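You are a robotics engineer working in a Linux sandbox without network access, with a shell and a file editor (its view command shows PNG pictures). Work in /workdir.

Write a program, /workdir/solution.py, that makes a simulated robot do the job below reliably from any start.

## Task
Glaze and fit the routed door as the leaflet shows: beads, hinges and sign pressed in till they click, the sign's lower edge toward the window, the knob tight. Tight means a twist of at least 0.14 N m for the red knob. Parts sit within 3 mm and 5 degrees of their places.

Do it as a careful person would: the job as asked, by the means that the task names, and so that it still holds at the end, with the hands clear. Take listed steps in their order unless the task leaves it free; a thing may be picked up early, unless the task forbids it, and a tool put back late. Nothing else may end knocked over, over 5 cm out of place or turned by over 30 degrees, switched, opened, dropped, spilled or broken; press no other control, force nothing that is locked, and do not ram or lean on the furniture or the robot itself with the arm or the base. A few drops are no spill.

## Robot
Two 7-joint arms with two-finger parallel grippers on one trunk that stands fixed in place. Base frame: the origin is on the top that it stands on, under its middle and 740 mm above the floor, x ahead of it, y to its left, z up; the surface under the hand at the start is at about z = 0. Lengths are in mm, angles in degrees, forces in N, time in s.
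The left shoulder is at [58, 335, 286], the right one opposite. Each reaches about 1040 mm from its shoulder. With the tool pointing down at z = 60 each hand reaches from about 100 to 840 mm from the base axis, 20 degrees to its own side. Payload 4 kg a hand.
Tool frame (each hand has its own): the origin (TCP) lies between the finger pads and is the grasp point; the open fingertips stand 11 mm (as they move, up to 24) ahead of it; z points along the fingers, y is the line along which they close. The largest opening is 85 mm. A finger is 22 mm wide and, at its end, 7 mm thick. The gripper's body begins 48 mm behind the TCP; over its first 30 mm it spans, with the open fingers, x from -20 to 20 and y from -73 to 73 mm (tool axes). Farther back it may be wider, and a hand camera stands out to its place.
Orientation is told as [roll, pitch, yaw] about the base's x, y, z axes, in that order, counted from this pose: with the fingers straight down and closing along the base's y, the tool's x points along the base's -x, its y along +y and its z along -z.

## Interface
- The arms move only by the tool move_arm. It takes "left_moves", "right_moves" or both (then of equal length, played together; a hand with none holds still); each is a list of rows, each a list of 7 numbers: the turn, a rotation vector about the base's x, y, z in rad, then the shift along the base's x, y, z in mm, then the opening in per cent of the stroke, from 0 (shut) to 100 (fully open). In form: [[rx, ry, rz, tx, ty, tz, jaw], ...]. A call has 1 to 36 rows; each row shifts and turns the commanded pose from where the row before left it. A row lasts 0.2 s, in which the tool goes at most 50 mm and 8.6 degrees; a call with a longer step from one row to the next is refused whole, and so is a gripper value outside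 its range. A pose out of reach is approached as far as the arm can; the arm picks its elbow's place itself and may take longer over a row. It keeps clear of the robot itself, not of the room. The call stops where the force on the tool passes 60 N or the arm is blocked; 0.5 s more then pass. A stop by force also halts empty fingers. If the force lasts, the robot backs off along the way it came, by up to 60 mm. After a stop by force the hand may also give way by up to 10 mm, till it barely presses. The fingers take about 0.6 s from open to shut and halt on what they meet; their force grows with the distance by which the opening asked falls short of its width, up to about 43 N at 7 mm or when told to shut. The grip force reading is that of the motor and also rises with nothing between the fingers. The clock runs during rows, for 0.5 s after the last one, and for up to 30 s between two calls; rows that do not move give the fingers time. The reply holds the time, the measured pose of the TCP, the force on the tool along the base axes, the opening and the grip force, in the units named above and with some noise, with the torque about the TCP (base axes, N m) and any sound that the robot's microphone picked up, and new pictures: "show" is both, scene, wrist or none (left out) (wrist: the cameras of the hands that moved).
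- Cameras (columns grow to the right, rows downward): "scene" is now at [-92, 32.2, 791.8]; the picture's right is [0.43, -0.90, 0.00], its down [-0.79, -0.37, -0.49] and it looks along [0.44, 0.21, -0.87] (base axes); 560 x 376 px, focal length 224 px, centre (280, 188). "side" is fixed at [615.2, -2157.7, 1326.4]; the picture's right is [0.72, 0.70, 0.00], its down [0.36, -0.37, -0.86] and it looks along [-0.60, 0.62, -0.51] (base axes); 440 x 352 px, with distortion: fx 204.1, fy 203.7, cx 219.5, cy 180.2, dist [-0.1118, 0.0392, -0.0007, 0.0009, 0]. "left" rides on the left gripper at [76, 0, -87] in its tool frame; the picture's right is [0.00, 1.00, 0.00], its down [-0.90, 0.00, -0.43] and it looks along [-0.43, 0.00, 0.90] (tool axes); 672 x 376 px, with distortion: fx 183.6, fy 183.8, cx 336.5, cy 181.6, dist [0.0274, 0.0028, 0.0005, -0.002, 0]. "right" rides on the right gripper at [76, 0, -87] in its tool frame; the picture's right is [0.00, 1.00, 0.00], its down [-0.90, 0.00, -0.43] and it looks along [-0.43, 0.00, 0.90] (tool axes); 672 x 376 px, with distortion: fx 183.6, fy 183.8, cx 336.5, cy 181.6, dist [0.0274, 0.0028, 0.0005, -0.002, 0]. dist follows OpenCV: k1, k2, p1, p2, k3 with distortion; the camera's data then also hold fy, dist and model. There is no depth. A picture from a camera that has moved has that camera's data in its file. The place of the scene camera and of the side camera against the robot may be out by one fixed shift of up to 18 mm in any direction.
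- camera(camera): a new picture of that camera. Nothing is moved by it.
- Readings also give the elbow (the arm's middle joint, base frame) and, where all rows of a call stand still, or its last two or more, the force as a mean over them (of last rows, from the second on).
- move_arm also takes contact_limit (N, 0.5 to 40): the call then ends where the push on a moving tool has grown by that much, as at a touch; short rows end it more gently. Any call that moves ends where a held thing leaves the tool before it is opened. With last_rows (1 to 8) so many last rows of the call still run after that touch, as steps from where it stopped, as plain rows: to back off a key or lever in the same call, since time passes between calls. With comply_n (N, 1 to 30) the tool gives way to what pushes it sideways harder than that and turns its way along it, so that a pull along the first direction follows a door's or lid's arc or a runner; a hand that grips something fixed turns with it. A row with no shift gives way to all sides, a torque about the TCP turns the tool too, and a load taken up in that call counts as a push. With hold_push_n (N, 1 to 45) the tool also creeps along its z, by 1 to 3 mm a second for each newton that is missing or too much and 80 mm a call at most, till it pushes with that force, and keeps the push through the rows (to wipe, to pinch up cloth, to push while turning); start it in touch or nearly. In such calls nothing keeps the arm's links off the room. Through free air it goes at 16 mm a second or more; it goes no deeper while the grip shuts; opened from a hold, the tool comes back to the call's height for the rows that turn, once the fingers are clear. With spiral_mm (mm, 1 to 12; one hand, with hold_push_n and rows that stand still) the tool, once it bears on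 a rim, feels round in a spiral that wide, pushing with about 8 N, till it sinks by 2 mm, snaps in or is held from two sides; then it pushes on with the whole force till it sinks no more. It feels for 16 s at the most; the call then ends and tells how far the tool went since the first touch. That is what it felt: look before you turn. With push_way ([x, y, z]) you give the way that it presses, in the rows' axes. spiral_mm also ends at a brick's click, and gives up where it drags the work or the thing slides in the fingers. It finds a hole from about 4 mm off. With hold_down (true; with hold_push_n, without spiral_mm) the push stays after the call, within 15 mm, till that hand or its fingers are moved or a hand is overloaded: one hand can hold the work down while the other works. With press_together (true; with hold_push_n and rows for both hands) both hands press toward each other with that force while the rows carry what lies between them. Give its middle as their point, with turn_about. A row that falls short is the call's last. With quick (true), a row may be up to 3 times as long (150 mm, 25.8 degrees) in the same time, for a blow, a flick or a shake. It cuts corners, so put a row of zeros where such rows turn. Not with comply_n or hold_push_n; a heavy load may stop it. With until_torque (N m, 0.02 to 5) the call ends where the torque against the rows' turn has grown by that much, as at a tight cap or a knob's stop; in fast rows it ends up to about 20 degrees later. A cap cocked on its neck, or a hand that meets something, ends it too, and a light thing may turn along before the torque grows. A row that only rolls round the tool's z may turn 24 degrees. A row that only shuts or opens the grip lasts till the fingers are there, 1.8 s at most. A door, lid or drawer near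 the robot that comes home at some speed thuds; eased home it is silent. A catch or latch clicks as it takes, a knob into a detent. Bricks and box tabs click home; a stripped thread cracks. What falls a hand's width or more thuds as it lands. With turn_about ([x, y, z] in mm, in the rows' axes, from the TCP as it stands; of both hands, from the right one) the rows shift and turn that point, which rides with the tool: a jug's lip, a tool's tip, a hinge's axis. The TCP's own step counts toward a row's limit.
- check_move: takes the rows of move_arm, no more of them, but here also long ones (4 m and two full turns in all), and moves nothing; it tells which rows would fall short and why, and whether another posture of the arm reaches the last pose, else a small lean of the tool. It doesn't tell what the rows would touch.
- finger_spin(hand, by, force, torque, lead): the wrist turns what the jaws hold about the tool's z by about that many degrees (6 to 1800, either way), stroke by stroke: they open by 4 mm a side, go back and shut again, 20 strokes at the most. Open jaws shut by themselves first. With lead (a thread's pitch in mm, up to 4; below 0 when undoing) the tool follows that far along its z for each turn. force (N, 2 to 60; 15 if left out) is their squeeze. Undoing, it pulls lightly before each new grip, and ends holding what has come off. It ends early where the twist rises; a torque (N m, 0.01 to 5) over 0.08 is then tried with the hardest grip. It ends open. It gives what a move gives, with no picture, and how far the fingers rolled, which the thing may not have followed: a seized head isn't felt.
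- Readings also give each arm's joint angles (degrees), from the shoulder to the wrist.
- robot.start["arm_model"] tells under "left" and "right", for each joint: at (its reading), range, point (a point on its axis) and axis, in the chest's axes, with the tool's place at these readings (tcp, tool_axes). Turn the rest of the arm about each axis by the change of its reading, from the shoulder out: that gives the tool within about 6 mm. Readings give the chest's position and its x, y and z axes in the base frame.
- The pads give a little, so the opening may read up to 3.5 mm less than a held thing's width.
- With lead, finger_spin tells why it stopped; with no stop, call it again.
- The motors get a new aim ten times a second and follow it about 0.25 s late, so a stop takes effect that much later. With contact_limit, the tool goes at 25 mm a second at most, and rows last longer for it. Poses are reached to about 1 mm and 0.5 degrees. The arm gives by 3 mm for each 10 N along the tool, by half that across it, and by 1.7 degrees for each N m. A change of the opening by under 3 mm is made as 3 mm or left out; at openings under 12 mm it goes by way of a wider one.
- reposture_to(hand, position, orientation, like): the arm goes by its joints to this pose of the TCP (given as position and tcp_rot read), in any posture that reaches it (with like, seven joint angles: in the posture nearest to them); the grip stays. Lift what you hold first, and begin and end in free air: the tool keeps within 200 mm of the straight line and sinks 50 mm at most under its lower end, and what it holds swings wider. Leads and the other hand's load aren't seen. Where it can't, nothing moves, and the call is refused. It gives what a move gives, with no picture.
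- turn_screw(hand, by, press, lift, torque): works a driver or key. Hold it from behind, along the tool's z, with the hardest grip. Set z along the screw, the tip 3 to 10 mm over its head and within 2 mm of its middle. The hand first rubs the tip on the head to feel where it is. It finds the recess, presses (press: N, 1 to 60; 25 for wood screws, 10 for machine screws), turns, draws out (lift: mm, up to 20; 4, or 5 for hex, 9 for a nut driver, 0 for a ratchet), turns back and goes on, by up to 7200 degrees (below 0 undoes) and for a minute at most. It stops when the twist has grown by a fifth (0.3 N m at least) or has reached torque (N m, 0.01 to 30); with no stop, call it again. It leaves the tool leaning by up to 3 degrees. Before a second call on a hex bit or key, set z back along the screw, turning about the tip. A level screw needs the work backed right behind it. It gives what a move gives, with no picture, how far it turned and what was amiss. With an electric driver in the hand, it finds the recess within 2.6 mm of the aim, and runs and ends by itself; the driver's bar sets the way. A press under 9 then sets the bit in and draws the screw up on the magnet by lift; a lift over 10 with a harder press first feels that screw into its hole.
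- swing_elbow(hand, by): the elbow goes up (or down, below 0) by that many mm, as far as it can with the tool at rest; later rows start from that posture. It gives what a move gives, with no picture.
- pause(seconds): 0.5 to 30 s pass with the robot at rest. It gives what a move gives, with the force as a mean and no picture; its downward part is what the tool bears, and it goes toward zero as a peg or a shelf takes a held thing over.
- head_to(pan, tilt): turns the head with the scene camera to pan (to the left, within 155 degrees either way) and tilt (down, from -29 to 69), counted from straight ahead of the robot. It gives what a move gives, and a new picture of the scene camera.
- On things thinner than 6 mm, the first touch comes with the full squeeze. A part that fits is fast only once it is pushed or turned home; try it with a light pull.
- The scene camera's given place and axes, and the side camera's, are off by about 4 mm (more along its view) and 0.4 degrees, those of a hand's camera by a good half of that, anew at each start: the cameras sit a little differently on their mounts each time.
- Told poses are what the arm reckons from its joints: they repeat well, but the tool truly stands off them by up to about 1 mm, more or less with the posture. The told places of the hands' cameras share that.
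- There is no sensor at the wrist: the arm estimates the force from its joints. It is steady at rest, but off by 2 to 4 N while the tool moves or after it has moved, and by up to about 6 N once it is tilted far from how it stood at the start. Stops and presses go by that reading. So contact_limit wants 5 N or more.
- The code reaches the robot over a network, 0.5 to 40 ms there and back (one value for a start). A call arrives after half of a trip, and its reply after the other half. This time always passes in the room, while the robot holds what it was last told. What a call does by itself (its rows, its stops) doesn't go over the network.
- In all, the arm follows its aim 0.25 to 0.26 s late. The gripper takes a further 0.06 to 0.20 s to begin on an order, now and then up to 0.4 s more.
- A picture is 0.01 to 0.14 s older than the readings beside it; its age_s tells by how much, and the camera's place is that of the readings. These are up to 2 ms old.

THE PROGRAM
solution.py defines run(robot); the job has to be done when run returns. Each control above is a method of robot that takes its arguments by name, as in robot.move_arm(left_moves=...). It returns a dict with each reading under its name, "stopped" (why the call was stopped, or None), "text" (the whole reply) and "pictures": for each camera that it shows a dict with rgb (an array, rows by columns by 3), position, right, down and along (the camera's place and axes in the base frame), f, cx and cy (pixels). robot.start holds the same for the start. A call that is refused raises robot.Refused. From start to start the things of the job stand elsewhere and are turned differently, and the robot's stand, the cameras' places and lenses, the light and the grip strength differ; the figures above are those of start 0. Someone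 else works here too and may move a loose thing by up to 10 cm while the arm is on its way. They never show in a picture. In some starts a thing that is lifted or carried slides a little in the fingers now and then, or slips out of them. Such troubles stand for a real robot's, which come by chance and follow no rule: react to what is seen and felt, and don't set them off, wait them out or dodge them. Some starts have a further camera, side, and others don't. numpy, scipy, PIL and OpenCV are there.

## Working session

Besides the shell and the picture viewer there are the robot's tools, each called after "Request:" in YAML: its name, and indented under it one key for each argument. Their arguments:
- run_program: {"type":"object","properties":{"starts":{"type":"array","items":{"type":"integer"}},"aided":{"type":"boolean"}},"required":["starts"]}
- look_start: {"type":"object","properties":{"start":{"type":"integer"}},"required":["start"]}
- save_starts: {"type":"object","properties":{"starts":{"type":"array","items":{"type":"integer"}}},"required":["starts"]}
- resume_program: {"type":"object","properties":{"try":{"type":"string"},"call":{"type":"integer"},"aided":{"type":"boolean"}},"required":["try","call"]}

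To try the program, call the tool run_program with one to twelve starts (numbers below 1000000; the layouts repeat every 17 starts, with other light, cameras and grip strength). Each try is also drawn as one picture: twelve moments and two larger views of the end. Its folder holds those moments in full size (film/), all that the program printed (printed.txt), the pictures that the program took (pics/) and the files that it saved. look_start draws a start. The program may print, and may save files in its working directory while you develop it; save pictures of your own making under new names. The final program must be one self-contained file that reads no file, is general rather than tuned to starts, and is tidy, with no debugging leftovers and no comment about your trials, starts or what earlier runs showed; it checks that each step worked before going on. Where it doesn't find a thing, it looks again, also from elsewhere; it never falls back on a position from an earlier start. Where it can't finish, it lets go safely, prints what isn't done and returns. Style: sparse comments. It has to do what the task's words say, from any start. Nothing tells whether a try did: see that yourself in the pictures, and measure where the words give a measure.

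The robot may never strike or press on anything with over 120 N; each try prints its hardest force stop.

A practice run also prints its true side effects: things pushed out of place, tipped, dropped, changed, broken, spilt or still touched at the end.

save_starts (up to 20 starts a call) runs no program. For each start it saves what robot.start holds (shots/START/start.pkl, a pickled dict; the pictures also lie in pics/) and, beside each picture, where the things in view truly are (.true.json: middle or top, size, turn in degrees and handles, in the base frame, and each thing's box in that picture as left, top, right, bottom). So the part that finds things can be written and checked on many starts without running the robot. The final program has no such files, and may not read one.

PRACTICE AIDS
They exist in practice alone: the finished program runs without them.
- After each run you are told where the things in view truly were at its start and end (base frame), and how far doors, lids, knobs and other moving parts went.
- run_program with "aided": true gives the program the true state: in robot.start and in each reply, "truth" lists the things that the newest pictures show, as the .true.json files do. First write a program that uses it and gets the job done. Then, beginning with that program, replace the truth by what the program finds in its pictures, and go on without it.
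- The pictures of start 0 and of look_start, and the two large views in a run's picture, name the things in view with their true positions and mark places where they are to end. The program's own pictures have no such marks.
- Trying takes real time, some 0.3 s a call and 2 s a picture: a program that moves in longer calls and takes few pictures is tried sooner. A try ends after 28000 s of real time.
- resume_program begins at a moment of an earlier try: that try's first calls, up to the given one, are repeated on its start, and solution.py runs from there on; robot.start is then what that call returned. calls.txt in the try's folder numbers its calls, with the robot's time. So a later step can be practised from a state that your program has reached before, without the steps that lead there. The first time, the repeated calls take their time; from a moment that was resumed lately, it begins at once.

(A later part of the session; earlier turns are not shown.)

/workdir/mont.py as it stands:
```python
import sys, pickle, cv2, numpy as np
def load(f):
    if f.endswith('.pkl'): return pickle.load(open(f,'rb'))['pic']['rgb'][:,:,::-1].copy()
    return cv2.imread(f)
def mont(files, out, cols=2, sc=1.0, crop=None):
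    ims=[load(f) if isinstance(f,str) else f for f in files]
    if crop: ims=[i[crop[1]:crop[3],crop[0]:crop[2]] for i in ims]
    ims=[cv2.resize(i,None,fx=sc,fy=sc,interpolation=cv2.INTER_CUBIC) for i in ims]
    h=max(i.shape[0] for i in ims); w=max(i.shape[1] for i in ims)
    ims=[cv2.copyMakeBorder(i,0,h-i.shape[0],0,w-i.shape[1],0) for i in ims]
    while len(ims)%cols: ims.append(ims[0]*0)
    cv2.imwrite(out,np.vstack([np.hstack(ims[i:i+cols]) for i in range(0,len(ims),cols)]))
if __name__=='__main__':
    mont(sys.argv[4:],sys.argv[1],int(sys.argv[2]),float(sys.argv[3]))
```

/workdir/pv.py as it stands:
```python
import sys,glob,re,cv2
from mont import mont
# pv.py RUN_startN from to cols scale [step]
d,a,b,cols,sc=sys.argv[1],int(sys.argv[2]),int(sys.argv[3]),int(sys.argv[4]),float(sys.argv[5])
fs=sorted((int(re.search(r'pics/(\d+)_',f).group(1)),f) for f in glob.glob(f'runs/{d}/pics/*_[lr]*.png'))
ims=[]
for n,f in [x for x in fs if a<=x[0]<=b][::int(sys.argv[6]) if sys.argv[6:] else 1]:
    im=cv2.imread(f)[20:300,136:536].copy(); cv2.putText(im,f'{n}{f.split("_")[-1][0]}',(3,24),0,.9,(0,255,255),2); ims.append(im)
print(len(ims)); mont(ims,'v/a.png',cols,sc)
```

```bash
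cd /workdir && cat src/f_job*.py
```

```text
# ---------------------------------------------------------------- the job

APPROACHES = [(0, 0, -1)] + [(turn('z', way) @ turn('y', tilt))[:3, 2] * -1
                             for tilt in (14, 28) for way in range(0, 360, 45)]
CLOSE_SPOTS = ((-5, -90), (-5, 90), (80, 0))
NUDGES = ((0, 0), (0.9, 0.5), (-0.9, -0.5), (1.8, -0.5), (-1.8, 0.5))
STRIDES = (120, 80, 45, 30)


def clearance(load, twin, grip):
    """The gap between the hand that holds a load and the one that comes to take it."""
    taker = load.pose @ twin @ grip.tool
    return min(shape(load.grip.width + 12).gap(shape(grip.width + 16), taker) for shape in (gripper, fingers))


@functools.lru_cache(None)
def berths(room, hand):
    """Poses at which a hand can wait, each led by its cost."""
    side, options = np.sign(hand.shoulder[1]), []
    for way, twist, (out, z) in itertools.product(range(-75, 80, 15), range(60, 301, 30),
                                                  ((1, 190), (1, 300), (480, 330))):
        place = hand.shoulder + spread(out * turn('z', side * way)[:3, 0] + (0, 0, z + WRIST - hand.shoulder[2]))
        T = tool_pose((*place[:2], z), side * way - twist)
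        if (risk := room.risk([(gripper(STROKE), T)])) < np.inf:
            options.append((abs(way - 60) / 8 - z / 100 + out / 60 + risk, T))
    return options


def crowding(T, other, *busy):
    """The cost of waiting at a pose while the other arm reaches out to a point, or goes from one to the next."""
    arm = np.linspace([other.shoulder, busy[0]], busy[-1], 12).reshape(-1, 1, 3)
    ends = apply(T, [(0, 0, 0), np.multiply(CAMERA, 0.7)])
    return max(0, 320 - np.linalg.norm((arm - ends)[..., :2], axis=-1).min()) / 6


class Job:
    def __init__(self, robot):
        self.robot = robot
        self.hands = left, right = Hand(robot, 'left'), Hand(robot, 'right')
        left.other, right.other = right, left
        self.room, self.views, self.seating_costs = None, [], {}
        self.poor_berths = []   # where a hand was waiting when the other found no way
        self.kind = None        # of the part in work
        self.lead = None        # where it was last known to be
        self.doubted = 0        # where it last seemed to have gone from; if it is found there again, the light deceived
        self.misses = 0         # how often it has lain in its place without catching
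        self.laid = []          # the ways in which it has been laid down for a new grip

    # ------------------------------------------------------------ getting about

    def routes(self, hand, goal, others):
        """Paths over everything to the goal, clear of these solids, the best first; a load goes as low as can be."""
        leans = max(lean(hand.pose), lean(goal)) > 20

        def route(level, bow):
            A, B = hand.above(hand.pose, level), hand.above(goal, level)
            way = hand.swing(A, B) if bow is None else hand.sweep(A, B, -bow * self.room.door[:3, 0])
            return [A] + [hand.above(T, level) for T in way] + [goal]

        def risk(level, bow):
            path = route(level, bow)
            worst = max(0, 45 - min(map(hand.slack, path))) / 3
            if leans and np.abs(np.diff([hand.posture(T) for T in path], axis=0)).max() > 90:
                worst += 30
            for T in path[1:-1]:
                solids = hand.solids(T)
                worst = max(worst, self.room.risk(solids))
                if worst == np.inf or hand.behind(T) or any(a.gap(b, inv(A) @ B) < 12 for a, A in solids
                                                            for b, B in others if apart(A, B)[0] < 350):
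                    return np.inf
            return worst

        levels = (58, 80, 105, 150, 220, 290)[1 if not hand.load else 0 if hand.load.sure else 3:]
        options = [(level / 12 + abs(bow) / 25 + 2 * leans, level, bow)
                   for level in levels for bow in (0, 70, 140, -90)]
        options += [(level / 12 + 3 * (not leans), level, None) for level in levels]
        return (route(level, bow) for _, level, bow in ranked(options, risk))

    def travel(self, hand, goal):
        hand.unwind()
        for path in itertools.islice(self.routes(hand, goal, hand.other.solids(hand.other.pose)), 4):
            if hand.can_follow(path):
                hand.parked = False
                return hand.journey(path)
        raise NoWay(f'the {hand.side} hand found no way')

    def nuisance(self, hand, T, busy):
        """The cost of a hand's waiting at a pose while the other one goes to these poses and rises from them."""
        links = np.vstack([hand.other.links(raised(S, z)) for S in busy for z in (0, 100)])
        gap = np.linalg.norm(hand.links(T)[:, None] - links, axis=-1).min()
        return (crowding(T, hand.other, *(S[:3, 3] for S in busy)) + max(0, 150 - gap) / 2
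                + sum(max(0, 25 - np.linalg.norm((T - S)[:3, 3]) / 8) for S in self.poor_berths))

    def park(self, hand, busy, suits=None):
        """Take the hand aside, away from the poses at which the other is to work."""
        options = [(cost + abs(hand.winding(T) - hand.wound()) / 60, T) for cost, T in berths(self.room, hand)]
        best = ranked(options, lambda T: self.nuisance(hand, T, busy) + self.room.risk(hand.solids(T)))
        places = (T for _, T in itertools.islice(best, 30))
        for T in itertools.islice(filter(suits, places) if suits else places, 6):
            if hand.parked and not suits and self.nuisance(hand, hand.pose, busy) < self.nuisance(hand, T, busy) + 5:
                return
            with contextlib.suppress(NoWay):
                self.travel(hand, T)
                hand.parked = True
                return
        raise NoWay(f'the {hand.side} hand found no place to wait')

    def hindrance(self, hand, busy):
        """The cost of a hand's working at a point from which the other can't get well away."""
        return min((crowding(T, hand, busy) for _, T in berths(self.room, hand.other)), default=0)

    def send(self, hand, goal):
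        """Take the hand to the goal, and the other out of its way first."""
        def passable(others):
            return any(self.routes(hand, goal, others))

        other, busy = hand.other, (hand.pose, goal)
        hand.unwind()
        if not passable([]):
            raise NoWay(f'the {hand.side} hand found no way')
        if not other.parked or self.nuisance(other, other.pose, busy) > 12:
            try:
                self.park(other, busy)
            except NoWay:
                self.park(hand, [other.pose])
                self.park(other, busy[1:])
        if not passable(other.solids(other.pose)):
            self.park(other, busy, lambda T: passable(other.solids(T)))
        self.travel(hand, goal)

    # ------------------------------------------------------------ looking

    def look(self, hand):
        view = hand.picture()
        view.hide(gripper(round(hand.other.opening)), hand.other.pose, 3)
        if self.room:
            self.mark(view)
        return view

    def mark(self, view):
        for T in self.room.leaflets:
            view.hide(LEAFLET, T, 4)
        for kind, place in self.room.parts:
            if kind is HINGE or self.kind is not HINGE:     # brass is told well from the parts that it may lie on
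                view.hide(kind.shape, self.room.door @ place, 2)
        view.masks['brass'] = brass_mask(view.masks, grown(view.drawn(DOOR, self.room.door), 2))

    def outlooks(self, point, spots, distance, hands, shun):
        """Hands and poses whose camera stands at these spots over the point, the best first."""
        options, hindrance = [], {hand: self.hindrance(hand, point) for hand in hands}
        for hand, approach, yaw, scale in itertools.product(hands, APPROACHES, range(0, 360, 20), (1, 0.65)):
            base = tool_pose(point, yaw, approach)
            poses = [base @ shift(*(np.array([scale * x, scale * y, -distance]) - CAMERA)) for x, y in spots]
            cost = (lean(base) / 5 + 14 * (1 - scale) + abs(hand.winding(poses[0]) - hand.wound()) / 120
                    + np.linalg.norm((point - hand.shoulder)[:2]) / 120 + hand.parked + sum(map(hand.strain, poses))
                    + np.ptp([hand.winding(T) for T in poses]) / 60 + hindrance[hand]
                    + sum(max(0, 90 - apart(base, view.tool)[1]) / 4 + 3 * (view.hand is hand) for view in shun))
            options.append((cost, hand, poses))
        return ranked(options, lambda hand, poses: sum(self.room.risk(hand.solids(T)) for T in poses))

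    def inspect(self, point, spots=CLOSE_SPOTS, distance=205, hands=None, shun=()):
        for _, hand, poses in itertools.islice(self.outlooks(point, spots, distance, hands or self.hands, shun), 10):
            try:
                views = []
                for T in poses:
                    self.send(hand, T)
                    views.append(self.look(hand))
                self.views += views
                return views
            except NoWay:
                pass
        raise NoWay('found no place to look from')

    def begin(self):
        """Find the door and the furniture, and fit each hand's camera to the door."""
        door = None
        for yaw in (0, 70, -70, 180):
            for hand in self.hands:
                high = placed(hand.pose, (*hand.pose[:2, 3], 340))
                arm = spread(hand.arm(tool_pose((min(high[0, 3], 300), *high[1:3, 3]), yaw)))
                goal = tool_pose(hand.shoulder + arm - (0, 0, WRIST), yaw)
                with contextlib.suppress(NoWay):
                    if hand.can_follow(path := [high] + hand.sweep(high, goal)):
                        hand.journey(path)
                self.views.append(self.look(hand))
            if (door := find_door(self.views)) is not None:
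                break
        else:
            raise Trouble('the door was not found')
        self.room = Room(door, self.views, [hand.shoulder for hand in self.hands])
        for view in self.views:
            self.mark(view)
        for hand in self.hands[::-1]:
            self.calibrate(hand)
        self.room.relief = Relief(self.room.chart, self.views, self.views, self.room.known())

    def calibrate(self, hand):
        views = []
        for spots in (((20, -100), (20, 100)), ((-10, 40),), ((40, -40),), ((20, -100), (20, 100))):
            views += self.inspect(apply(self.room.door, (0, 0, FACE)), spots, 185, [hand], views[1:])
            if len(views) >= 4:
                door, misfit = fitted(door_edges, self.room.door, views, firmness((5, 5, 0.05), (0.01, 0.01, 3)),
                                      (8, 4, 2, 1.5, 1.5), calibrate=hand)
                if misfit < 0.5:
                    self.room.door = door
                    return
        raise Trouble(f'the {hand.side} camera could not be fitted to the door')

    def forget(self, kind, T):
        """Blank a place in the pictures so far: what they show there is no longer true."""
        for view in self.views:
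            view.hide(kind.shape, T, 5)

    def survey(self, point):
        self.views = self.views[-9:]
        with contextlib.suppress(NoWay):
            self.inspect(point, ((30, 0),), 380)

    def locate(self, kind):
        """Find a loose part; gives its pose and the close views of it."""
        lead, self.lead, tried = self.lead, None, []
        if lead is not None:
            for _ in range(2):
                if found := self.examine(kind, np.r_[lead[:2, 3], 12], tried, [lead]):
                    return found
            self.survey(lead[:3, 3])
        chart = Chart(self.room.door, *WORK_AREA, 3.5)
        sweeps = [(x, y) for y in (0, -330, 380) for x in (-180, 120)]
        for sweep in range(2 * len(sweeps)):
            spots = chart.matches(self.views, kind.colour, (9, 22, 34), kind.pattern, kind.yaws, 0.3, 30)
            spots.sort(key=lambda spot: apart(spot[1], self.room.door)[0] / 4000 - spot[0])
            for spot in [T for score, T in spots[:2] if score > 0.6 - 0.03 * sweep]:
                if found := self.examine(kind, spot[:3, 3], tried):
                    return found
                for view in self.views:
                    view.masks[kind.colour][grown(view.drawn(kind.shape, spot), 3)] = 0
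            self.survey(apply(self.room.door, (*sweeps[sweep % len(sweeps)], 0)))
        raise Trouble(f'no {kind.name} was found')

    def examine(self, kind, point, tried, expected=()):
        """Look closely at a place, from a side not yet tried; gives the part there and the views of it, or None."""
        try:
            views = self.inspect(point, shun=[view for at, view in tried if np.linalg.norm(at - point) < 60])
            tried.append((point, views[-1]))
            part = recognised(kind, views, point, expected)
            if part is not None and np.linalg.norm((part[:3, 3] - point)[:2]) > 45 and self.room.holds(part):
                views = self.inspect(point := apply(part, kind.middle))
                part = recognised(kind, views, point, [part])
        except NoWay:
            return None
        return (part, views) if part is not None and self.room.holds(part) else None

    def recheck(self, hand):
        """Look at the load, which may have slid in the fingers; gives the view without it."""
        view = self.look(hand)
        kind, grip, pose, _ = hand.load
        held = view.tool @ pose
        seen = refitted(kind, held, [view], firmness((0.02, 0.02, 4), 0.02, inv(pose)), (8, 5, 3, 2, 1.5))
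        before, after = likeness(kind, held, [view]), likeness(kind, seen, [view])
        trace('in hand', view.no, (inv(view.tool) @ seen)[:3, 3] - pose[:3, 3], 'like', before, after)
        if kind not in BEADS and after > before + 0.03 and apart(held, seen)[0] < 9:
            held = seen
        hand.load = Load(kind, grip, inv(view.tool) @ held)
        if likeness(kind, held, [view]) < (0.72 if kind in BEADS else 0.5):
            hand.load = hand.load._replace(sure=False)
            raise Trouble(f'the {kind.name} has shifted in the fingers')
        trace('legibility', kind is SIGN and (legibility(held, [view]), legibility(held @ turn('z', 180), [view])))
        if kind is SIGN and legibility(held @ turn('z', 180), [view]) > max(0, legibility(held, [view])) + 0.15:
            hand.load = Load(kind, grip, hand.load.pose @ turn('z', 180))
            raise Trouble('the sign was the wrong way round')
        view.hide(kind.shape, held, 3)
        return view

    def refit_door(self, view):
        for kind, place in self.room.parts:
            view.hide(kind.shape, self.room.door @ place, 2)
        door, misfit = fitted(door_edges, self.room.door, [view], firmness((2, 2, 0.3), (0.03, 0.03, 1)), (3, 2, 1.5))
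        trace('door', offset_deg(inv(self.room.door) @ door)[[0, 1, 5]], misfit)
        if misfit < 0.5:
            self.room.door = shift(*door[:2, 3]) @ turn('z', heading(door[:2, 0]))

    # ------------------------------------------------------------ planning
< truncated lines 283-409 >
...etter place, under the fingertips."""
        def prospect(move):
            way = [shift(*move * t) @ part for t in (0.5, 1)]
            if min(kind.body.gap(DOOR, inv(T) @ self.room.door) for T in way) < 2:
                return np.inf
            return (self.room.risk([(kind.body, T) for T in way], relief)
                    + least(self.picks(kind, way[-1], relief, target)))

        moves = [(far / 10, far * turn('z', way)[:3, 0]) for way in range(0, 360, 45) for far in (35, 70)]
        top = shift(*kind.summit(part))
        tips = [(abs(pitch) / 7 + hand.parked, hand,
                 top @ turn('z', yaw) @ turn('y', pitch) @ shift(-PAD * np.sign(pitch), 0, tip_reach(0)) @ DOWN)
                for hand in self.hands for yaw in range(0, 360, 15) for pitch in (0, -12, 12, -24, 24)]
        for _, move in itertools.islice(ranked(moves, prospect), 3):
            options = ranked(tips, lambda hand, T: sum(self.cost(hand, S, 0, relief) for S in (T, shift(*move) @ T)))
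            for _, hand, T in itertools.islice(options, 4):
                trace('drag', hand.side, move, _, lean(T), yaw_of(T))
                with contextlib.suppress(NoWay):
                    hand.open_to(0)
                    self.send(hand, backed(T, 45))
                    self.forget(kind, part)
                    self.lead = shift(*move) @ part
                    if hand.feel(raised(T, 8), raised(T, -6)) and abs((hand.pose - T)[2, 3]) < 3:
                        hand.feel(raised(hand.aim, -1.5), force=15)
                        hand.feel(shift(*move) @ hand.aim, force=15)
                    return hand.back_off()

    def grasp(self, hand, kind, part, grip, views, tie):
        """From just before the part: look, go in gently and shut the fingers."""
        seen = refitted(kind, part, views, tie)
        trace('pregrasp', views[-1].no, offset_deg(inv(part @ grip.tool) @ seen @ grip.tool), 'like', likeness(kind, part, views), likeness(kind, seen, views))
        if likeness(kind, part, views) < 0.5 or likeness(kind, seen, views) < 0.68:
            seen, doubted, self.doubted = part, self.doubted, apply(part, kind.middle)
            if np.linalg.norm(doubted - self.doubted) > 3:
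                raise Trouble(f'the {kind.name} has moved')
        goal = seen @ grip.tool
        hand.follow([backed(goal, 32)])
        hand.feel(goal)
        off = (inv(hand.pose) @ goal)[:3, 3]
        if np.linalg.norm(off) > 2.5:
            trace('met', off)
            hand.snags.append(goal)
            hand.back_off()
            raise Trouble(f'a finger met something beside the {kind.name}')
        opening = hand.opening
        hand.open_to(0)
        trace('shut', hand.opening, 'off', off)
        if not -4.5 < hand.opening - grip.width < 2.5:
            hand.open_to(max(hand.opening + 6, opening))
            hand.back_off()
            raise Trouble(f'the grip on the {kind.name} failed')
        hand.load = Load(kind, grip, shift(off[0], 0, off[2]) @ inv(grip.tool))

    def hand_over(self, giver, X, twin, grip):
        def agreement(T):
            return sum(likeness(kind, T, [view]) for view in views)

        taker, kind = giver.other, giver.load.kind
        trace('handover', X[:3, 3], 'at', grip.tool[0, 3], 'pitch', lean(grip.tool))
        self.send(giver, X @ inv(giver.load.pose))
        taker.prepare(grip.width + 16)
        self.travel(taker, backed(X @ twin @ grip.tool, 60) @ shift(x=-45))
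        views = [self.look(taker), self.look(giver)]
        tie = firmness((3, 0.5, 4), (0.2, 5, 0.3), inv(giver.load.pose))
        pads = shift(z=tip_reach(giver.load.grip.width) - 4)
        swings = [giver.pose @ pads @ turn('y', swing) @ inv(pads) @ giver.load.pose for swing in range(-72, 73, 8)]
        swings = sorted(swings, key=agreement)[-3:]
        part = max((refitted(kind, T, views, tie, (8, 5, 3, 2)) for T in swings), key=agreement)
        trace('swung', views[0].no, offset_deg(inv(giver.pose @ pads) @ part @ inv(giver.load.pose) @ pads), 'like', [round(likeness(kind, part, [v]), 2) for v in views])
        giver.load = giver.load._replace(pose=inv(giver.pose) @ part, sure=likeness(kind, part, views) > 0.7)
        if not giver.load.sure or clearance(giver.load, twin, grip) < 3 or taker.strain(part @ twin @ grip.tool) > 20:
            raise Trouble(f'the {kind.name} has swung in the fingers')
        taker.follow([backed(part @ twin @ grip.tool, 45)])
        try:
            self.grasp(taker, kind, part @ twin, grip, [views[0], self.look(taker)],
                       firmness((2, 0.5, 2), (0.2, 2, 0.3), inv(part @ twin) @ giver.pose))
        except Trouble:
            giver.load = giver.load and giver.load._replace(sure=False)
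            taker.back_off(30)
            raise
        giver.release(12)
        giver.back_off(60)

    def set_down(self, hand, T, way):
        trace('set down', way, lean(T))
        self.send(hand, raised(T, 20 if hand.load.sure else 90))
        self.laid.append(way)
        hand.feel(raised(T, -8))
        self.lead = hand.pose @ hand.load.pose
        hand.release(10)
        hand.back_off()

    def seat(self, hand, twin, target):
        """Put the load into its place and make it fast."""
        kind = hand.load.kind
        lift = kind.rim + 9 - kind.foot(target)

        def holding(offset):
            return self.room.door @ target @ offset @ inv(hand.load.pose @ twin)

        self.send(hand, holding(shift(z=lift)))
        self.lead, hand.clicked = self.room.door @ target, False
        try:
            if not (self.lead_in if kind in BEADS else self.drop_in)(hand, holding, lift):
                hand.load = hand.load._replace(sure=False)
                raise Trouble(f'the {kind.name} did not go in')
            trace('  end', offset_deg(inv(self.room.door @ target) @ hand.pose @ hand.load.pose @ twin))
            hand.release()
        except Slipped:
            if not hand.clicked:
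                raise
        hand.back_off()
        return hand.clicked or self.secure(kind, target)

    def drop_in(self, hand, holding, lift):
        """Let the load straight down, and feel round for its place where it catches on the rim."""
        kind = hand.load.kind

        def height():
            trace('  at', offset_deg(inv(holding(LEVEL)) @ hand.pose), hand.stopped[:40])
            return (hand.pose - holding(LEVEL))[2, 3]

        def driven(slack, *forces):
            return hand.clicked or height() < kind.proud + slack and (not kind.snaps or hand.press(*forces))

        for n, (x, y) in enumerate(NUDGES):
            self.refit_door(self.recheck(hand))
            slack = 3.5 + n * kind.snaps
            hand.feel(holding(shift(x, y, lift)), holding(shift(x, y, -9)))
            if driven(slack, 28):
                return True
            hand.grope()
            if driven(slack, 28, 40) or height() < 1:
                return True
            hand.follow([holding(shift(x, y, lift))])
        return False

    def lead_in(self, hand, holding, lift):
        """Set one end of a bead in and against its wall, lay it level, slide it to the side and press."""
        self.refit_door(self.recheck(hand))
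        kind, home = hand.load.kind, holding(LEVEL)
        half, dip = kind.shape.corners[:, 0].max(), 5.5 if kind is LONG_BEAD else 8.5
        along, inward = ((holding(shift(*way)) - home)[:3, 3] for way in np.eye(3)[:2])
        low = lift - 9 - dip

        def slanted(end, z):
            heel = shift(end * half, 0, dip - 8.5)
            slant = turn('y', end * np.degrees((dip + 10) / 2 / half))
            return holding(shift(-5 * end, 2.5, z) @ heel @ slant @ inv(heel))

        end = min((1, -1), key=lambda end: 3 * slanted(end, 0)[2, 3] + min(hand.strain(slanted(end, lift)), 99))
        hand.follow([slanted(end, lift)])
        hand.feel(slanted(end, low))
        trace('  in', end, offset_deg(inv(slanted(end, low)) @ hand.pose), hand.stopped[:40])
        if not hand.feel(shift(*17 * end * along) @ hand.aim, step=1.5, force=8):
            return False
        x = (hand.pose - slanted(end, 0))[:3, 3] @ along - 5 * end
        trace('  wall', x, hand.stopped[:40])
        hand.follow([holding(shift(x + 0.4 * end, 2.5, low))])
        hand.feel(raised(hand.aim, -lift), step=1.5)
        trace('  down', (hand.pose - home)[:3, 3] @ np.c_[along, inward, (0, 0, 1)], hand.stopped[:40])
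        for force in (28, 38):
            if not hand.clicked:
                hand.follow([raised(hand.aim, 1.2)])
                hand.feel(shift(*-7 * inward) @ hand.aim, step=1.0, force=force / 2.5)
                trace('  side', (hand.pose - home)[:3, 3] @ np.c_[along, inward, (0, 0, 1)], hand.stopped[:40])
                hand.press(force)
        return True

    def secure(self, kind, target):
        """Drive home a part that lies in its place, and feel whether it is down."""
        place = self.room.door @ target
        if kind is KNOB:
            self.tighten(place)
        options = [(grip.cost + 3 * hand.parked + abs(hand.winding(T) - hand.wound()) / 100, hand, T)
                   for hand, twin, grip in itertools.product(self.hands, kind.twins, kind.touches)
                   if lean(T := place @ twin @ grip.tool) < 30]
        for _, hand, T in itertools.islice(ranked(options, lambda hand, T: self.cost(hand, T, 0)), 6):
            with contextlib.suppress(NoWay):
                self.send(hand, raised(T, 45))
                hand.open_to(0)
                hand.clicked = False
                hand.follow([raised(T, 20)])
                hand.feel(raised(T, -8))
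                trace('touch', hand.pose[2, 3] - T[2, 3])
                if kind.snaps and hand.stopped and hand.pose[2, 3] - T[2, 3] < kind.proud + 1:
                    hand.press(30, 40)
                height = hand.pose[2, 3] - T[2, 3]
                trace('secure', kind.name, height, hand.clicked)
                hand.back_off()
                return hand.clicked if kind.snaps else abs(height) < 2
        raise Trouble(f'the fitted {kind.name} could not be reached')

    def strokes(self, place):
        """Hands, strides and wrist poses for turning the knob; near a shoulder a slight lean makes room."""
        grip, head, options = KNOB.grips[0], apply(place, (0, 0, HEAD + 1)), []
        away = min(((head - hand.shoulder) * (1, 1, 0) for hand in self.hands), key=np.linalg.norm)
        for hand, slant, yaw, stride in itertools.product(self.hands, (0, 0.04), range(0, 360, 10),
                                                          STRIDES[min(self.misses, 3):]):
            axis = shift(*head) @ leaning(slant * unit(away) + (0, 0, 1))
            stroke = [axis @ turn('z', yaw - roll) @ shift(z=-HEAD) @ grip.tool
                      for roll in (0, -20, stride / 3, stride * 2 / 3, stride + 20)]
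            if hand.winding(stroke[1]) < hand.winding(stroke[-1]):
                options.append((1200 / stride + 75 * slant + 3 * hand.parked
                                + abs(hand.winding(stroke[0]) - hand.wound()) / 100, hand, stride, stroke))
        return ranked(options, lambda hand, _, stroke: sum(self.cost(hand, T, grip.width + 12) for T in stroke))

    def tighten(self, place):
        for _, hand, stride, (start, *_) in itertools.islice(self.strokes(place), 8):
            hand.prepare(KNOB.grips[0].width + 12)
            with contextlib.suppress(NoWay):
                self.send(hand, backed(start, 30))
                try:
                    return hand.screw(start, stride)
                finally:
                    hand.back_off()
        raise Trouble('the knob could not be reached on its stud')

    def take_a_way(self, ways):
        for _, act in itertools.islice(ways, 10):
            with contextlib.suppress(NoWay):
                return act()
        raise NoWay('found no way on with the part in hand')

    def advance(self, kind, target):
        """Take the next step with a part; True when it is fitted."""
        for hand in self.hands:
            if hand.load:
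                return self.take_a_way(self.ways_on(hand, hand.load, target))
        part, views = self.locate(kind)
        trace('found', kind.name, part[:3, 3], offset_deg(part)[3:], 'like', likeness(kind, part, views), [v.no for v in views], grain(part, views) if kind in BEADS else '')
        if in_place := kind.lies_at(part, place := self.room.door @ target):
            self.lead, self.misses = part, self.misses + 1
            if (done := self.secure(kind, target)) or kind is KNOB:
                return done
            if kind in BEADS:       # it catches only the right way up, and its grain may mislead
                upright = part[2, 2] > 0 and self.misses % 2
                part = place @ shift(y=(inv(place) @ part)[1, 3]) @ ROLLS[0 if upright else 3]
        hand = self.fetch(kind, part, views, target)
        if in_place and kind.snaps and hand.feel(raised(hand.aim, 8), step=1.0):
            hand.release()
            hand.back_off()
            return True
        self.lead = None
        return False

    def fit(self, kind, target):
        self.kind, self.lead, self.seating_costs, self.poor_berths, self.laid = kind, None, {}, [], []
        self.misses = troubles = 0
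        for _ in range(30):
            try:
                if self.advance(kind, target):
                    return self.room.parts.append((kind, target))
            except (Trouble, self.robot.Refused) as trouble:
                trace('TROUBLE', trouble)
                if isinstance(trouble, Slipped):
                    self.lead = trouble.place
                if isinstance(trouble, NoWay):
                    self.poor_berths += [hand.pose for hand in self.hands if hand.parked]
                if (troubles := troubles + 1) > 11:
                    raise
        raise Trouble(f'the {kind.name} would not stay in its place')

    def finish(self):
        """Lay down whatever is still held, and take the hands away."""
        for hand in self.hands:
            with contextlib.suppress(Trouble):
                if hand.load:
                    self.take_a_way(self.set_downs(hand, hand.load))
            with contextlib.suppress(Trouble):
                if hand.load:
                    hand.feel(placed(hand.pose, (*hand.pose[:2, 3], 0)))
                    hand.release()
                    hand.back_off()
        for hand in self.hands * bool(self.room):
            with contextlib.suppress(Trouble):
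                self.park(hand, [self.room.door @ DOWN])


def run(robot):
    job = Job(robot)
    todo = [(kind, target) for kind, targets in STEPS for target in targets]
    try:
        job.begin()
        while todo:
            job.fit(*todo[0])
            del todo[0]
    except (Trouble, robot.Refused) as trouble:
        print(f'Stopped: {trouble}. Not done: {", ".join(kind.name for kind, _ in todo)}.')
    with contextlib.suppress(robot.Refused):
        job.finish()
```

```bash
cd /workdir && sed -n 280,412p src/f_job*.py
```

```text
            self.room.door = shift(*door[:2, 3]) @ turn('z', heading(door[:2, 0]))

    # ------------------------------------------------------------ planning

    def cost(self, hand, T, opening, relief=None):
        """What speaks against the hand's closing or opening at this pose, and coming to it from above."""
        cost = hand.strain(T) + (hand.strain(backed(T, 45)) + hand.strain(raised(T, 60))) / 2
        if cost < np.inf:
            cost += self.room.squeeze(opening, T)
        if cost < np.inf:
            cost += self.room.risk([(gripper(opening), S) for S in (T, raised(backed(T, 45), 35))], relief)
        return cost

    def seatings(self, hand, load, target):
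        """Ways for the hand to bring its load straight to the target."""
        options = []
        for twin in load.kind.twins * load.grip.fits:
            T = self.room.door @ target @ inv(load.pose @ twin)
            if lean(T) < 32:
                options.append((0, T, functools.partial(self.seat, hand, twin, target)))
        return ((cost, act) for cost, _, act in ranked(options, lambda T, _: self.cost(hand, T, load.grip.width + 8)))

    def meetings(self, giver, held, taker, taken):
        """Poses of a part in the air at which both hands can hold it, given their tools' poses in its frame."""
        down, across = unit(held[:3, 2] + taken[:3, 2]), unit(held[:3, 2] - taken[:3, 2])
        frame = np.eye(4)
        frame[:3, :3] = [across, np.cross(-down, across), -down]
        facing = heading(taker.shoulder - giver.shoulder)
        options = []
        for x, y, yaw in itertools.product((300, 230, 370), (0, -70, 70, 140), (0, -25, 25, -50, 50)):
            X = shift(x, y, 95) @ turn('z', facing + yaw) @ frame
            options.append((giver.strain(X @ held) + taker.strain(X @ taken) + taker.strain(backed(X @ taken, 60))
                            + abs(yaw) / 25 + abs(y) / 70 + abs(x - 300) / 70, X))
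        tools = held, taken, backed(taken, 60)
        return ranked(options, lambda X: self.room.risk([(gripper(30), X @ T) for T in tools]))

    def handovers(self, giver, load, target):
        """Ways to pass the load to the other hand, in a grip that serves better."""
        taker, kind, held = giver.other, load.kind, inv(load.pose)
        options = []
        for twin, grip in itertools.product(kind.twins * (kind in (*BEADS, SIGN)), kind.grips):
            taken = twin @ grip.tool
            if (abs(held[0, 3] - taken[0, 3]) > 30 and 25 < angle(held[:3, 2], taken[:3, 2]) < 115
                    and (grip.fits or lean(held) - lean(grip.tool) > 45)):
                options.append((12 + grip.cost + 40 * (not grip.fits), twin, grip))

        def extra(twin, grip):
            if (gap := clearance(load, twin, grip)) < 6:
                return np.inf
            if (key := (taker, id(grip))) not in self.seating_costs:
                self.seating_costs[key] = least(self.seatings(taker, Load(kind, grip, inv(grip.tool)), target))
            return max(0, 14 - gap) / 2 + min(self.seating_costs[key], 30)

        passes = list(itertools.islice(ranked(options, extra), 4))
        meetings = [(cost + more, X, twin, grip) for cost, twin, grip in passes
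                    for more, X in itertools.islice(self.meetings(giver, held, taker, twin @ grip.tool), 2)]
        for cost, *how in sorted(meetings, key=lambda meeting: meeting[0]):
            yield cost, functools.partial(self.hand_over, giver, *how)

    def set_downs(self, hand, load):
        """Ways to lay the load on the door's bare end, as upright as can be."""
        kind, options = load.kind, []
        y, room = (-72, 60) if kind is PANE else (-123, 28)
        askew = [placed(turn(axis, tilt) @ DOWN @ load.pose, (0, 0, 0)) for axis in 'xy' for tilt in range(-45, 46, 15)]
        drops = kind.drops + [(70 + min(kind.tilt(T, rest) for rest in kind.rests), T) for T in askew]
        for (n, (cost, rest)), twin, x, yaw in itertools.product(enumerate(drops), kind.twins, (0, -30), FULL_TURN):
            spot = kind.resting(shift(x, y) @ turn('z', yaw) @ rest @ shift(*-kind.middle), FACE)
            corners = apply(spot, kind.body.corners)
            T = self.room.door @ spot @ inv(load.pose @ twin)
            if np.abs(corners[:, 1] - y).max() < room and corners[:, 0].min() > -100 and lean(T) < 50:
                if yaw % 180 and min(kind.tilt(rest, other) for other in kind.rests) > 5:
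                    cost += 24 if yaw < 180 else 8      # it would tip off the door's end, or against the bead
                way = n, yaw % 180
                options.append((40 + cost + 10 * self.laid.count(way) + (lean(T) / 15) ** 2, T, way))
        for cost, T, way in ranked(options, lambda T, _: self.cost(hand, raised(T, 1), load.grip.width + 10)):
            yield cost, functools.partial(self.set_down, hand, T, way)

    def ways_on(self, hand, load, target):
        if load.sure:
            yield from self.seatings(hand, load, target)
            yield from self.handovers(hand, load, target)
        yield from self.set_downs(hand, load)

    def picks(self, kind, part, relief, target):
        """Hands, grips and openings to take the part with, judged also by what has to follow."""
        options, onward = [], {}

        def entry(hand, part, grip):
            """The cost of going in with the fingers well open or, in a narrow place, only just; and that opening."""
            return min((cost + self.cost(hand, part @ grip.tool, opening, relief), opening)
                       for cost, opening in ((0, grip.width + 14), (5, grip.width + 7)))

        def sequel(hand, _part, grip, _opening):
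            if (key := (hand, id(grip))) not in onward:
                onward[key] = least(self.ways_on(hand, Load(kind, grip, inv(grip.tool)), target))
            return onward[key] - 12 * (not grip.fits)

        for hand in self.hands:
            grips, base = [], hand.parked + self.hindrance(hand, part[:3, 3])
            for twin, grip in itertools.product(kind.twins, kind.grips):
                if lean(T := part @ twin @ grip.tool) < 50:
                    grips.append((base + grip.cost + 12 * (not grip.fits) + (lean(T) / 18) ** 2
                                  + abs(hand.winding(T) - hand.wound()) / 200, hand, part @ twin, grip))
            best = itertools.islice(ranked(grips, lambda *how: entry(*how)[0]), 20)
            options += [(cost, *how, entry(*how)[1]) for cost, *how in best]
        return ranked(options, sequel)

    # ------------------------------------------------------------ handling

    def fetch(self, kind, part, views, target):
        relief = Relief(Chart(shift(*part[:2, 3]), (-180, 180), (-180, 180), 2.5), views, self.views,
                        self.room.known() + [(kind.body, part)])
        tried = []
        for _, hand, part, grip, opening in self.picks(kind, part, relief, target):
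            tried.append(hand)
            if tried.count(hand) > 4:
                continue
            trace('pick', hand.side, 'cost', _, 'lean', lean(part @ grip.tool), 'at', grip.tool[0, 3], 'fits', grip.fits, opening)
            hand.prepare(opening)
            with contextlib.suppress(NoWay):
                self.send(hand, backed(part @ grip.tool, 45))
                self.forget(kind, part)
                self.lead = part
                self.grasp(hand, kind, part, grip, [self.look(hand)], firmness((2, 2, 0.2), (0.2, 0.2, 2), inv(part)))
                return hand
        self.drag(kind, part, relief, target)
        raise Trouble(f'the {kind.name} could not be reached')

    def drag(self, kind, part, relief, target):
        """Slide a part that can't be gripped where it lies to a better place, under the fingertips."""
        def prospect(move):
            way = [shift(*move * t) @ part for t in (0.5, 1)]
            if min(kind.body.gap(DOOR, inv(T) @ self.room.door) for T in way) < 2:
```

View /workdir/runs/050_start137/film.png

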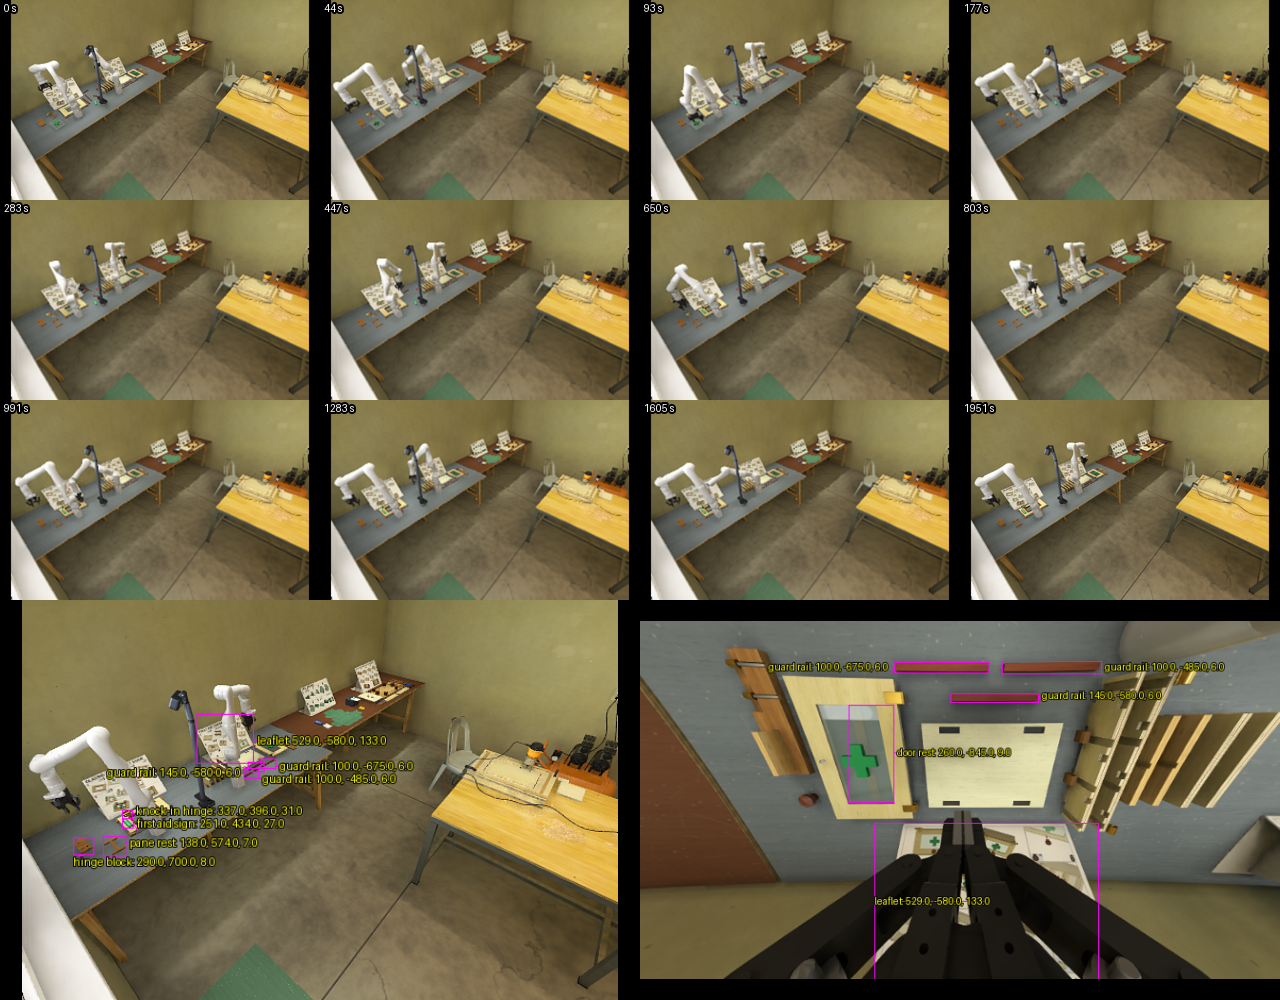

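```bash
cd /workdir && ls runs/050_start137/pics | grep png | tr '\n' ' '; grep -n -v -E "move_arm|check_move|reposture_to|camera" runs/050_start137/calls.txt | tr '\n' ';'
```

```text
000_left.png 000_right.png 000_scene.png 000_side.png 003_left.png 008_right.png 019_right.png 023_right.png 031_right.png 038_right.png 050_left.png 055_left.png 060_left.png 069_left.png 074_left.png 078_left.png 081_left.png 087_left.png 096_left.png 1000_right.png 1003_right.png 1010_right.png 1060_left.png 1065_left.png 1070_left.png 1079_left.png 1084_left.png 1089_left.png 1118_right.png 1121_right.png 1124_right.png 1141_left.png 1146_left.png 1151_left.png 115_left.png 1180_right.png 1183_right.png 1186_right.png 119_left.png 1203_left.png 1208_left.png 1213_left.png 122_left.png 132_right.png 140_right.png 156_right.png 159_right.png 162_right.png 167_right.png 184_left.png 187_left.png 190_left.png 194_left.png 216_right.png 217_left.png 219_right.png 241_right.png 257_right.png 260_right.png 263_right.png 268_right.png 286_left.png 287_right.png 289_left.png 310_left.png 325_left.png 328_left.png 331_left.png 336_left.png 357_right.png 358_left.png 360_right.png 380_right.png 396_right.png 400_right.png 403_right.png 414_left.png 421_left.png 428_left.png 431_left.png 434_left.png 440_left.png 448_left.png 455_left.png 458_left.png 461_left.png 465_left.png 481_left.png 484_left.png 488_left.png 496_right.png 503_right.png 513_right.png 516_right.png 519_right.png 523_right.png 534_right.png 537_right.png 540_right.png 548_left.png 551_left.png 554_left.png 558_left.png 564_left.png 572_left.png 576_left.png 579_left.png 582_left.png 585_left.png 603_left.png 606_left.png 609_left.png 617_right.png 629_right.png 632_right.png 635_right.png 638_right.png 649_right.png 653_right.png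 656_right.png 659_right.png 671_right.png 674_right.png 677_right.png 680_right.png 693_right.png 696_right.png 699_right.png 702_right.png 713_right.png 716_right.png 719_right.png 723_right.png 730_right.png 752_left.png 758_left.png 763_left.png 771_left.png 776_left.png 781_left.png 825_left.png 831_left.png 836_left.png 881_left.png 887_left.png 892_left.png 898_left.png 903_left.png 909_left.png 915_left.png 920_left.png 925_left.png 931_left.png 936_left.png 941_left.png 948_left.png 953_left.png 958_left.png 977_right.png 994_right.png 997_right.png 6:6 5.5 s swing_elbow;24:24 31.9 s swing_elbow;28:28 36.6 s swing_elbow;30:30 40.1 s swing_elbow;91:91 144.5 s swing_elbow;152:152 239.1 s swing_elbow;353:353 560.4 s swing_elbow;366:366 582.9 s swing_elbow;429:429 675.9 s swing_elbow;431:431 679.7 s swing_elbow;460:460 728.8 s swing_elbow;541:541 851.5 s swing_elbow;543:543 856.7 s swing_elbow;609:609 964.0 s swing_elbow;678:678 1067.4 s swing_elbow;680:680 1072.5 s finger_spin;952:952 1546.0 s finger_spin;954:954 1554.2 s finger_spin;956:956 1562.7 s finger_spin;958:958 1570.9 s finger_spin;960:960 1579.0 s finger_spin;962:962 1586.9 s finger_spin;964:964 1595.1 s finger_spin;966:966 1603.2 s finger_spin;968:968 1611.5 s finger_spin;970:970 1619.7 s finger_spin;972:972 1627.9 s finger_spin;974:974 1636.0 s finger_spin;976:976 1644.2 s finger_spin;978:978 1652.8 s finger_spin;980:980 1657.2 s finger_spin;1062:1062 1777.0 s swing_elbow;1123:1123 1871.1 s swing_elbow;
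```

```bash
cd /workdir && python3 pv.py 050_start137 603 790 6 0.6
```

```text
31
```

View /workdir/v/a.png

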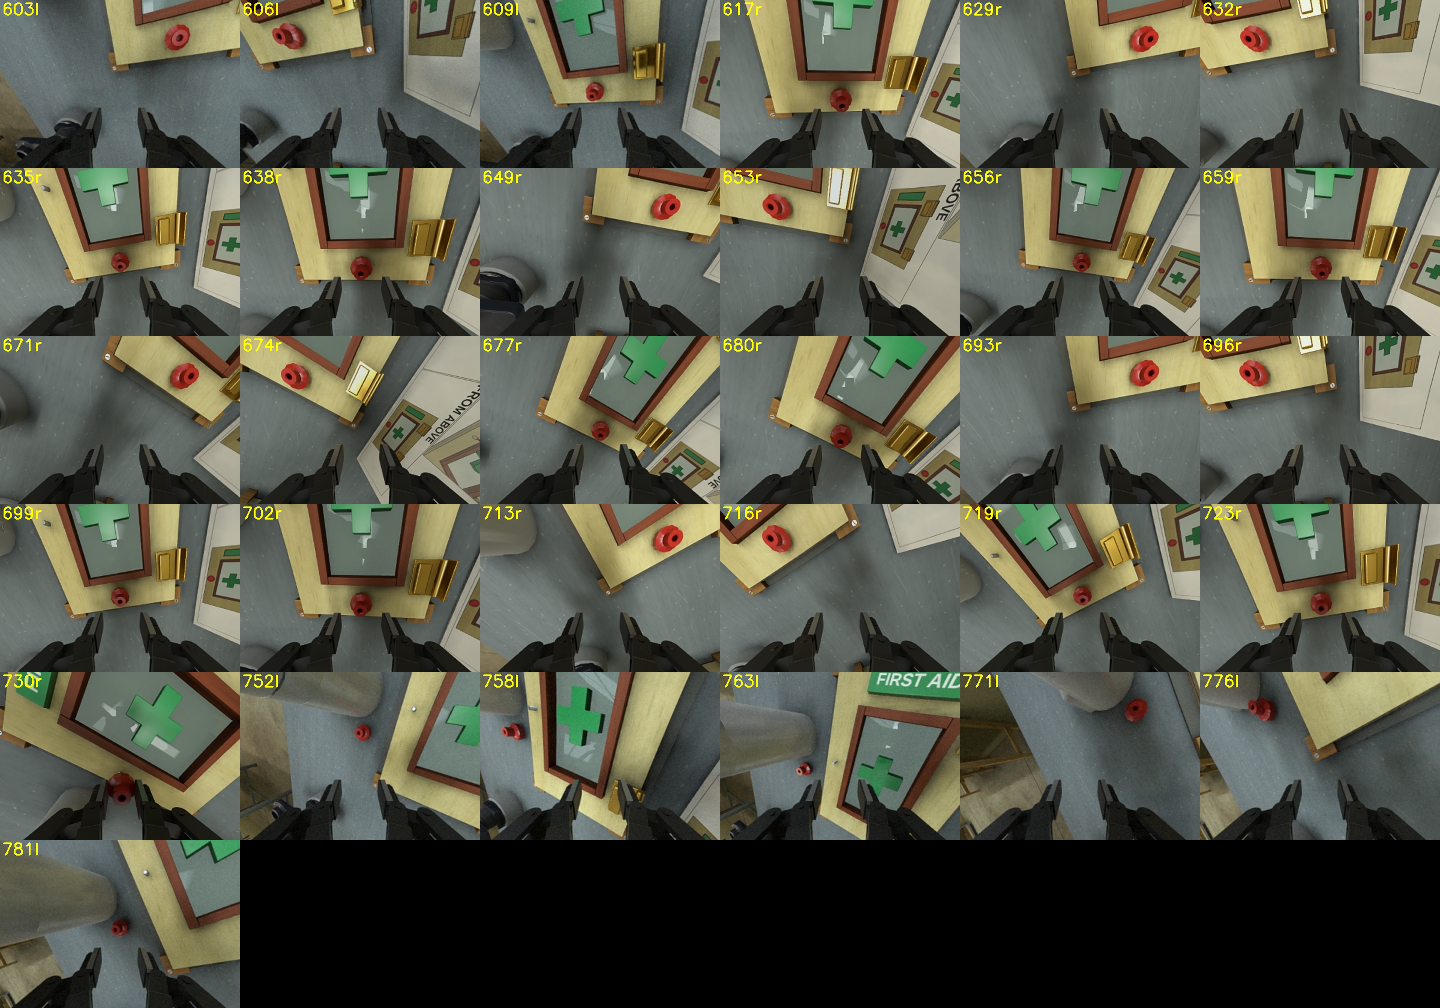

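```bash
cd /workdir && python3 pv.py 050_start137 513 640 5 0.75; grep -n "KNOB" src/*.py | head -40
```

```text
25
src/b_models.py:118:        if self is KNOB:        # on its stud, only its head is seen well
src/b_models.py:180:KNOB = Kind('knob', 'red',
src/b_models.py:193:         (KNOB, [shift(STUD_X, 0, FACE)])]
src/c_vision.py:180:    if reach > 2 or kind is KNOB:
src/f_job.py:581:        if kind is KNOB:
src/f_job.py:604:        grip, head, options = KNOB.grips[0], apply(place, (0, 0, HEAD + 1)), []
src/f_job.py:618:            hand.prepare(KNOB.grips[0].width + 12)
src/f_job.py:642:            if (done := self.secure(kind, target)) or kind is KNOB:
```

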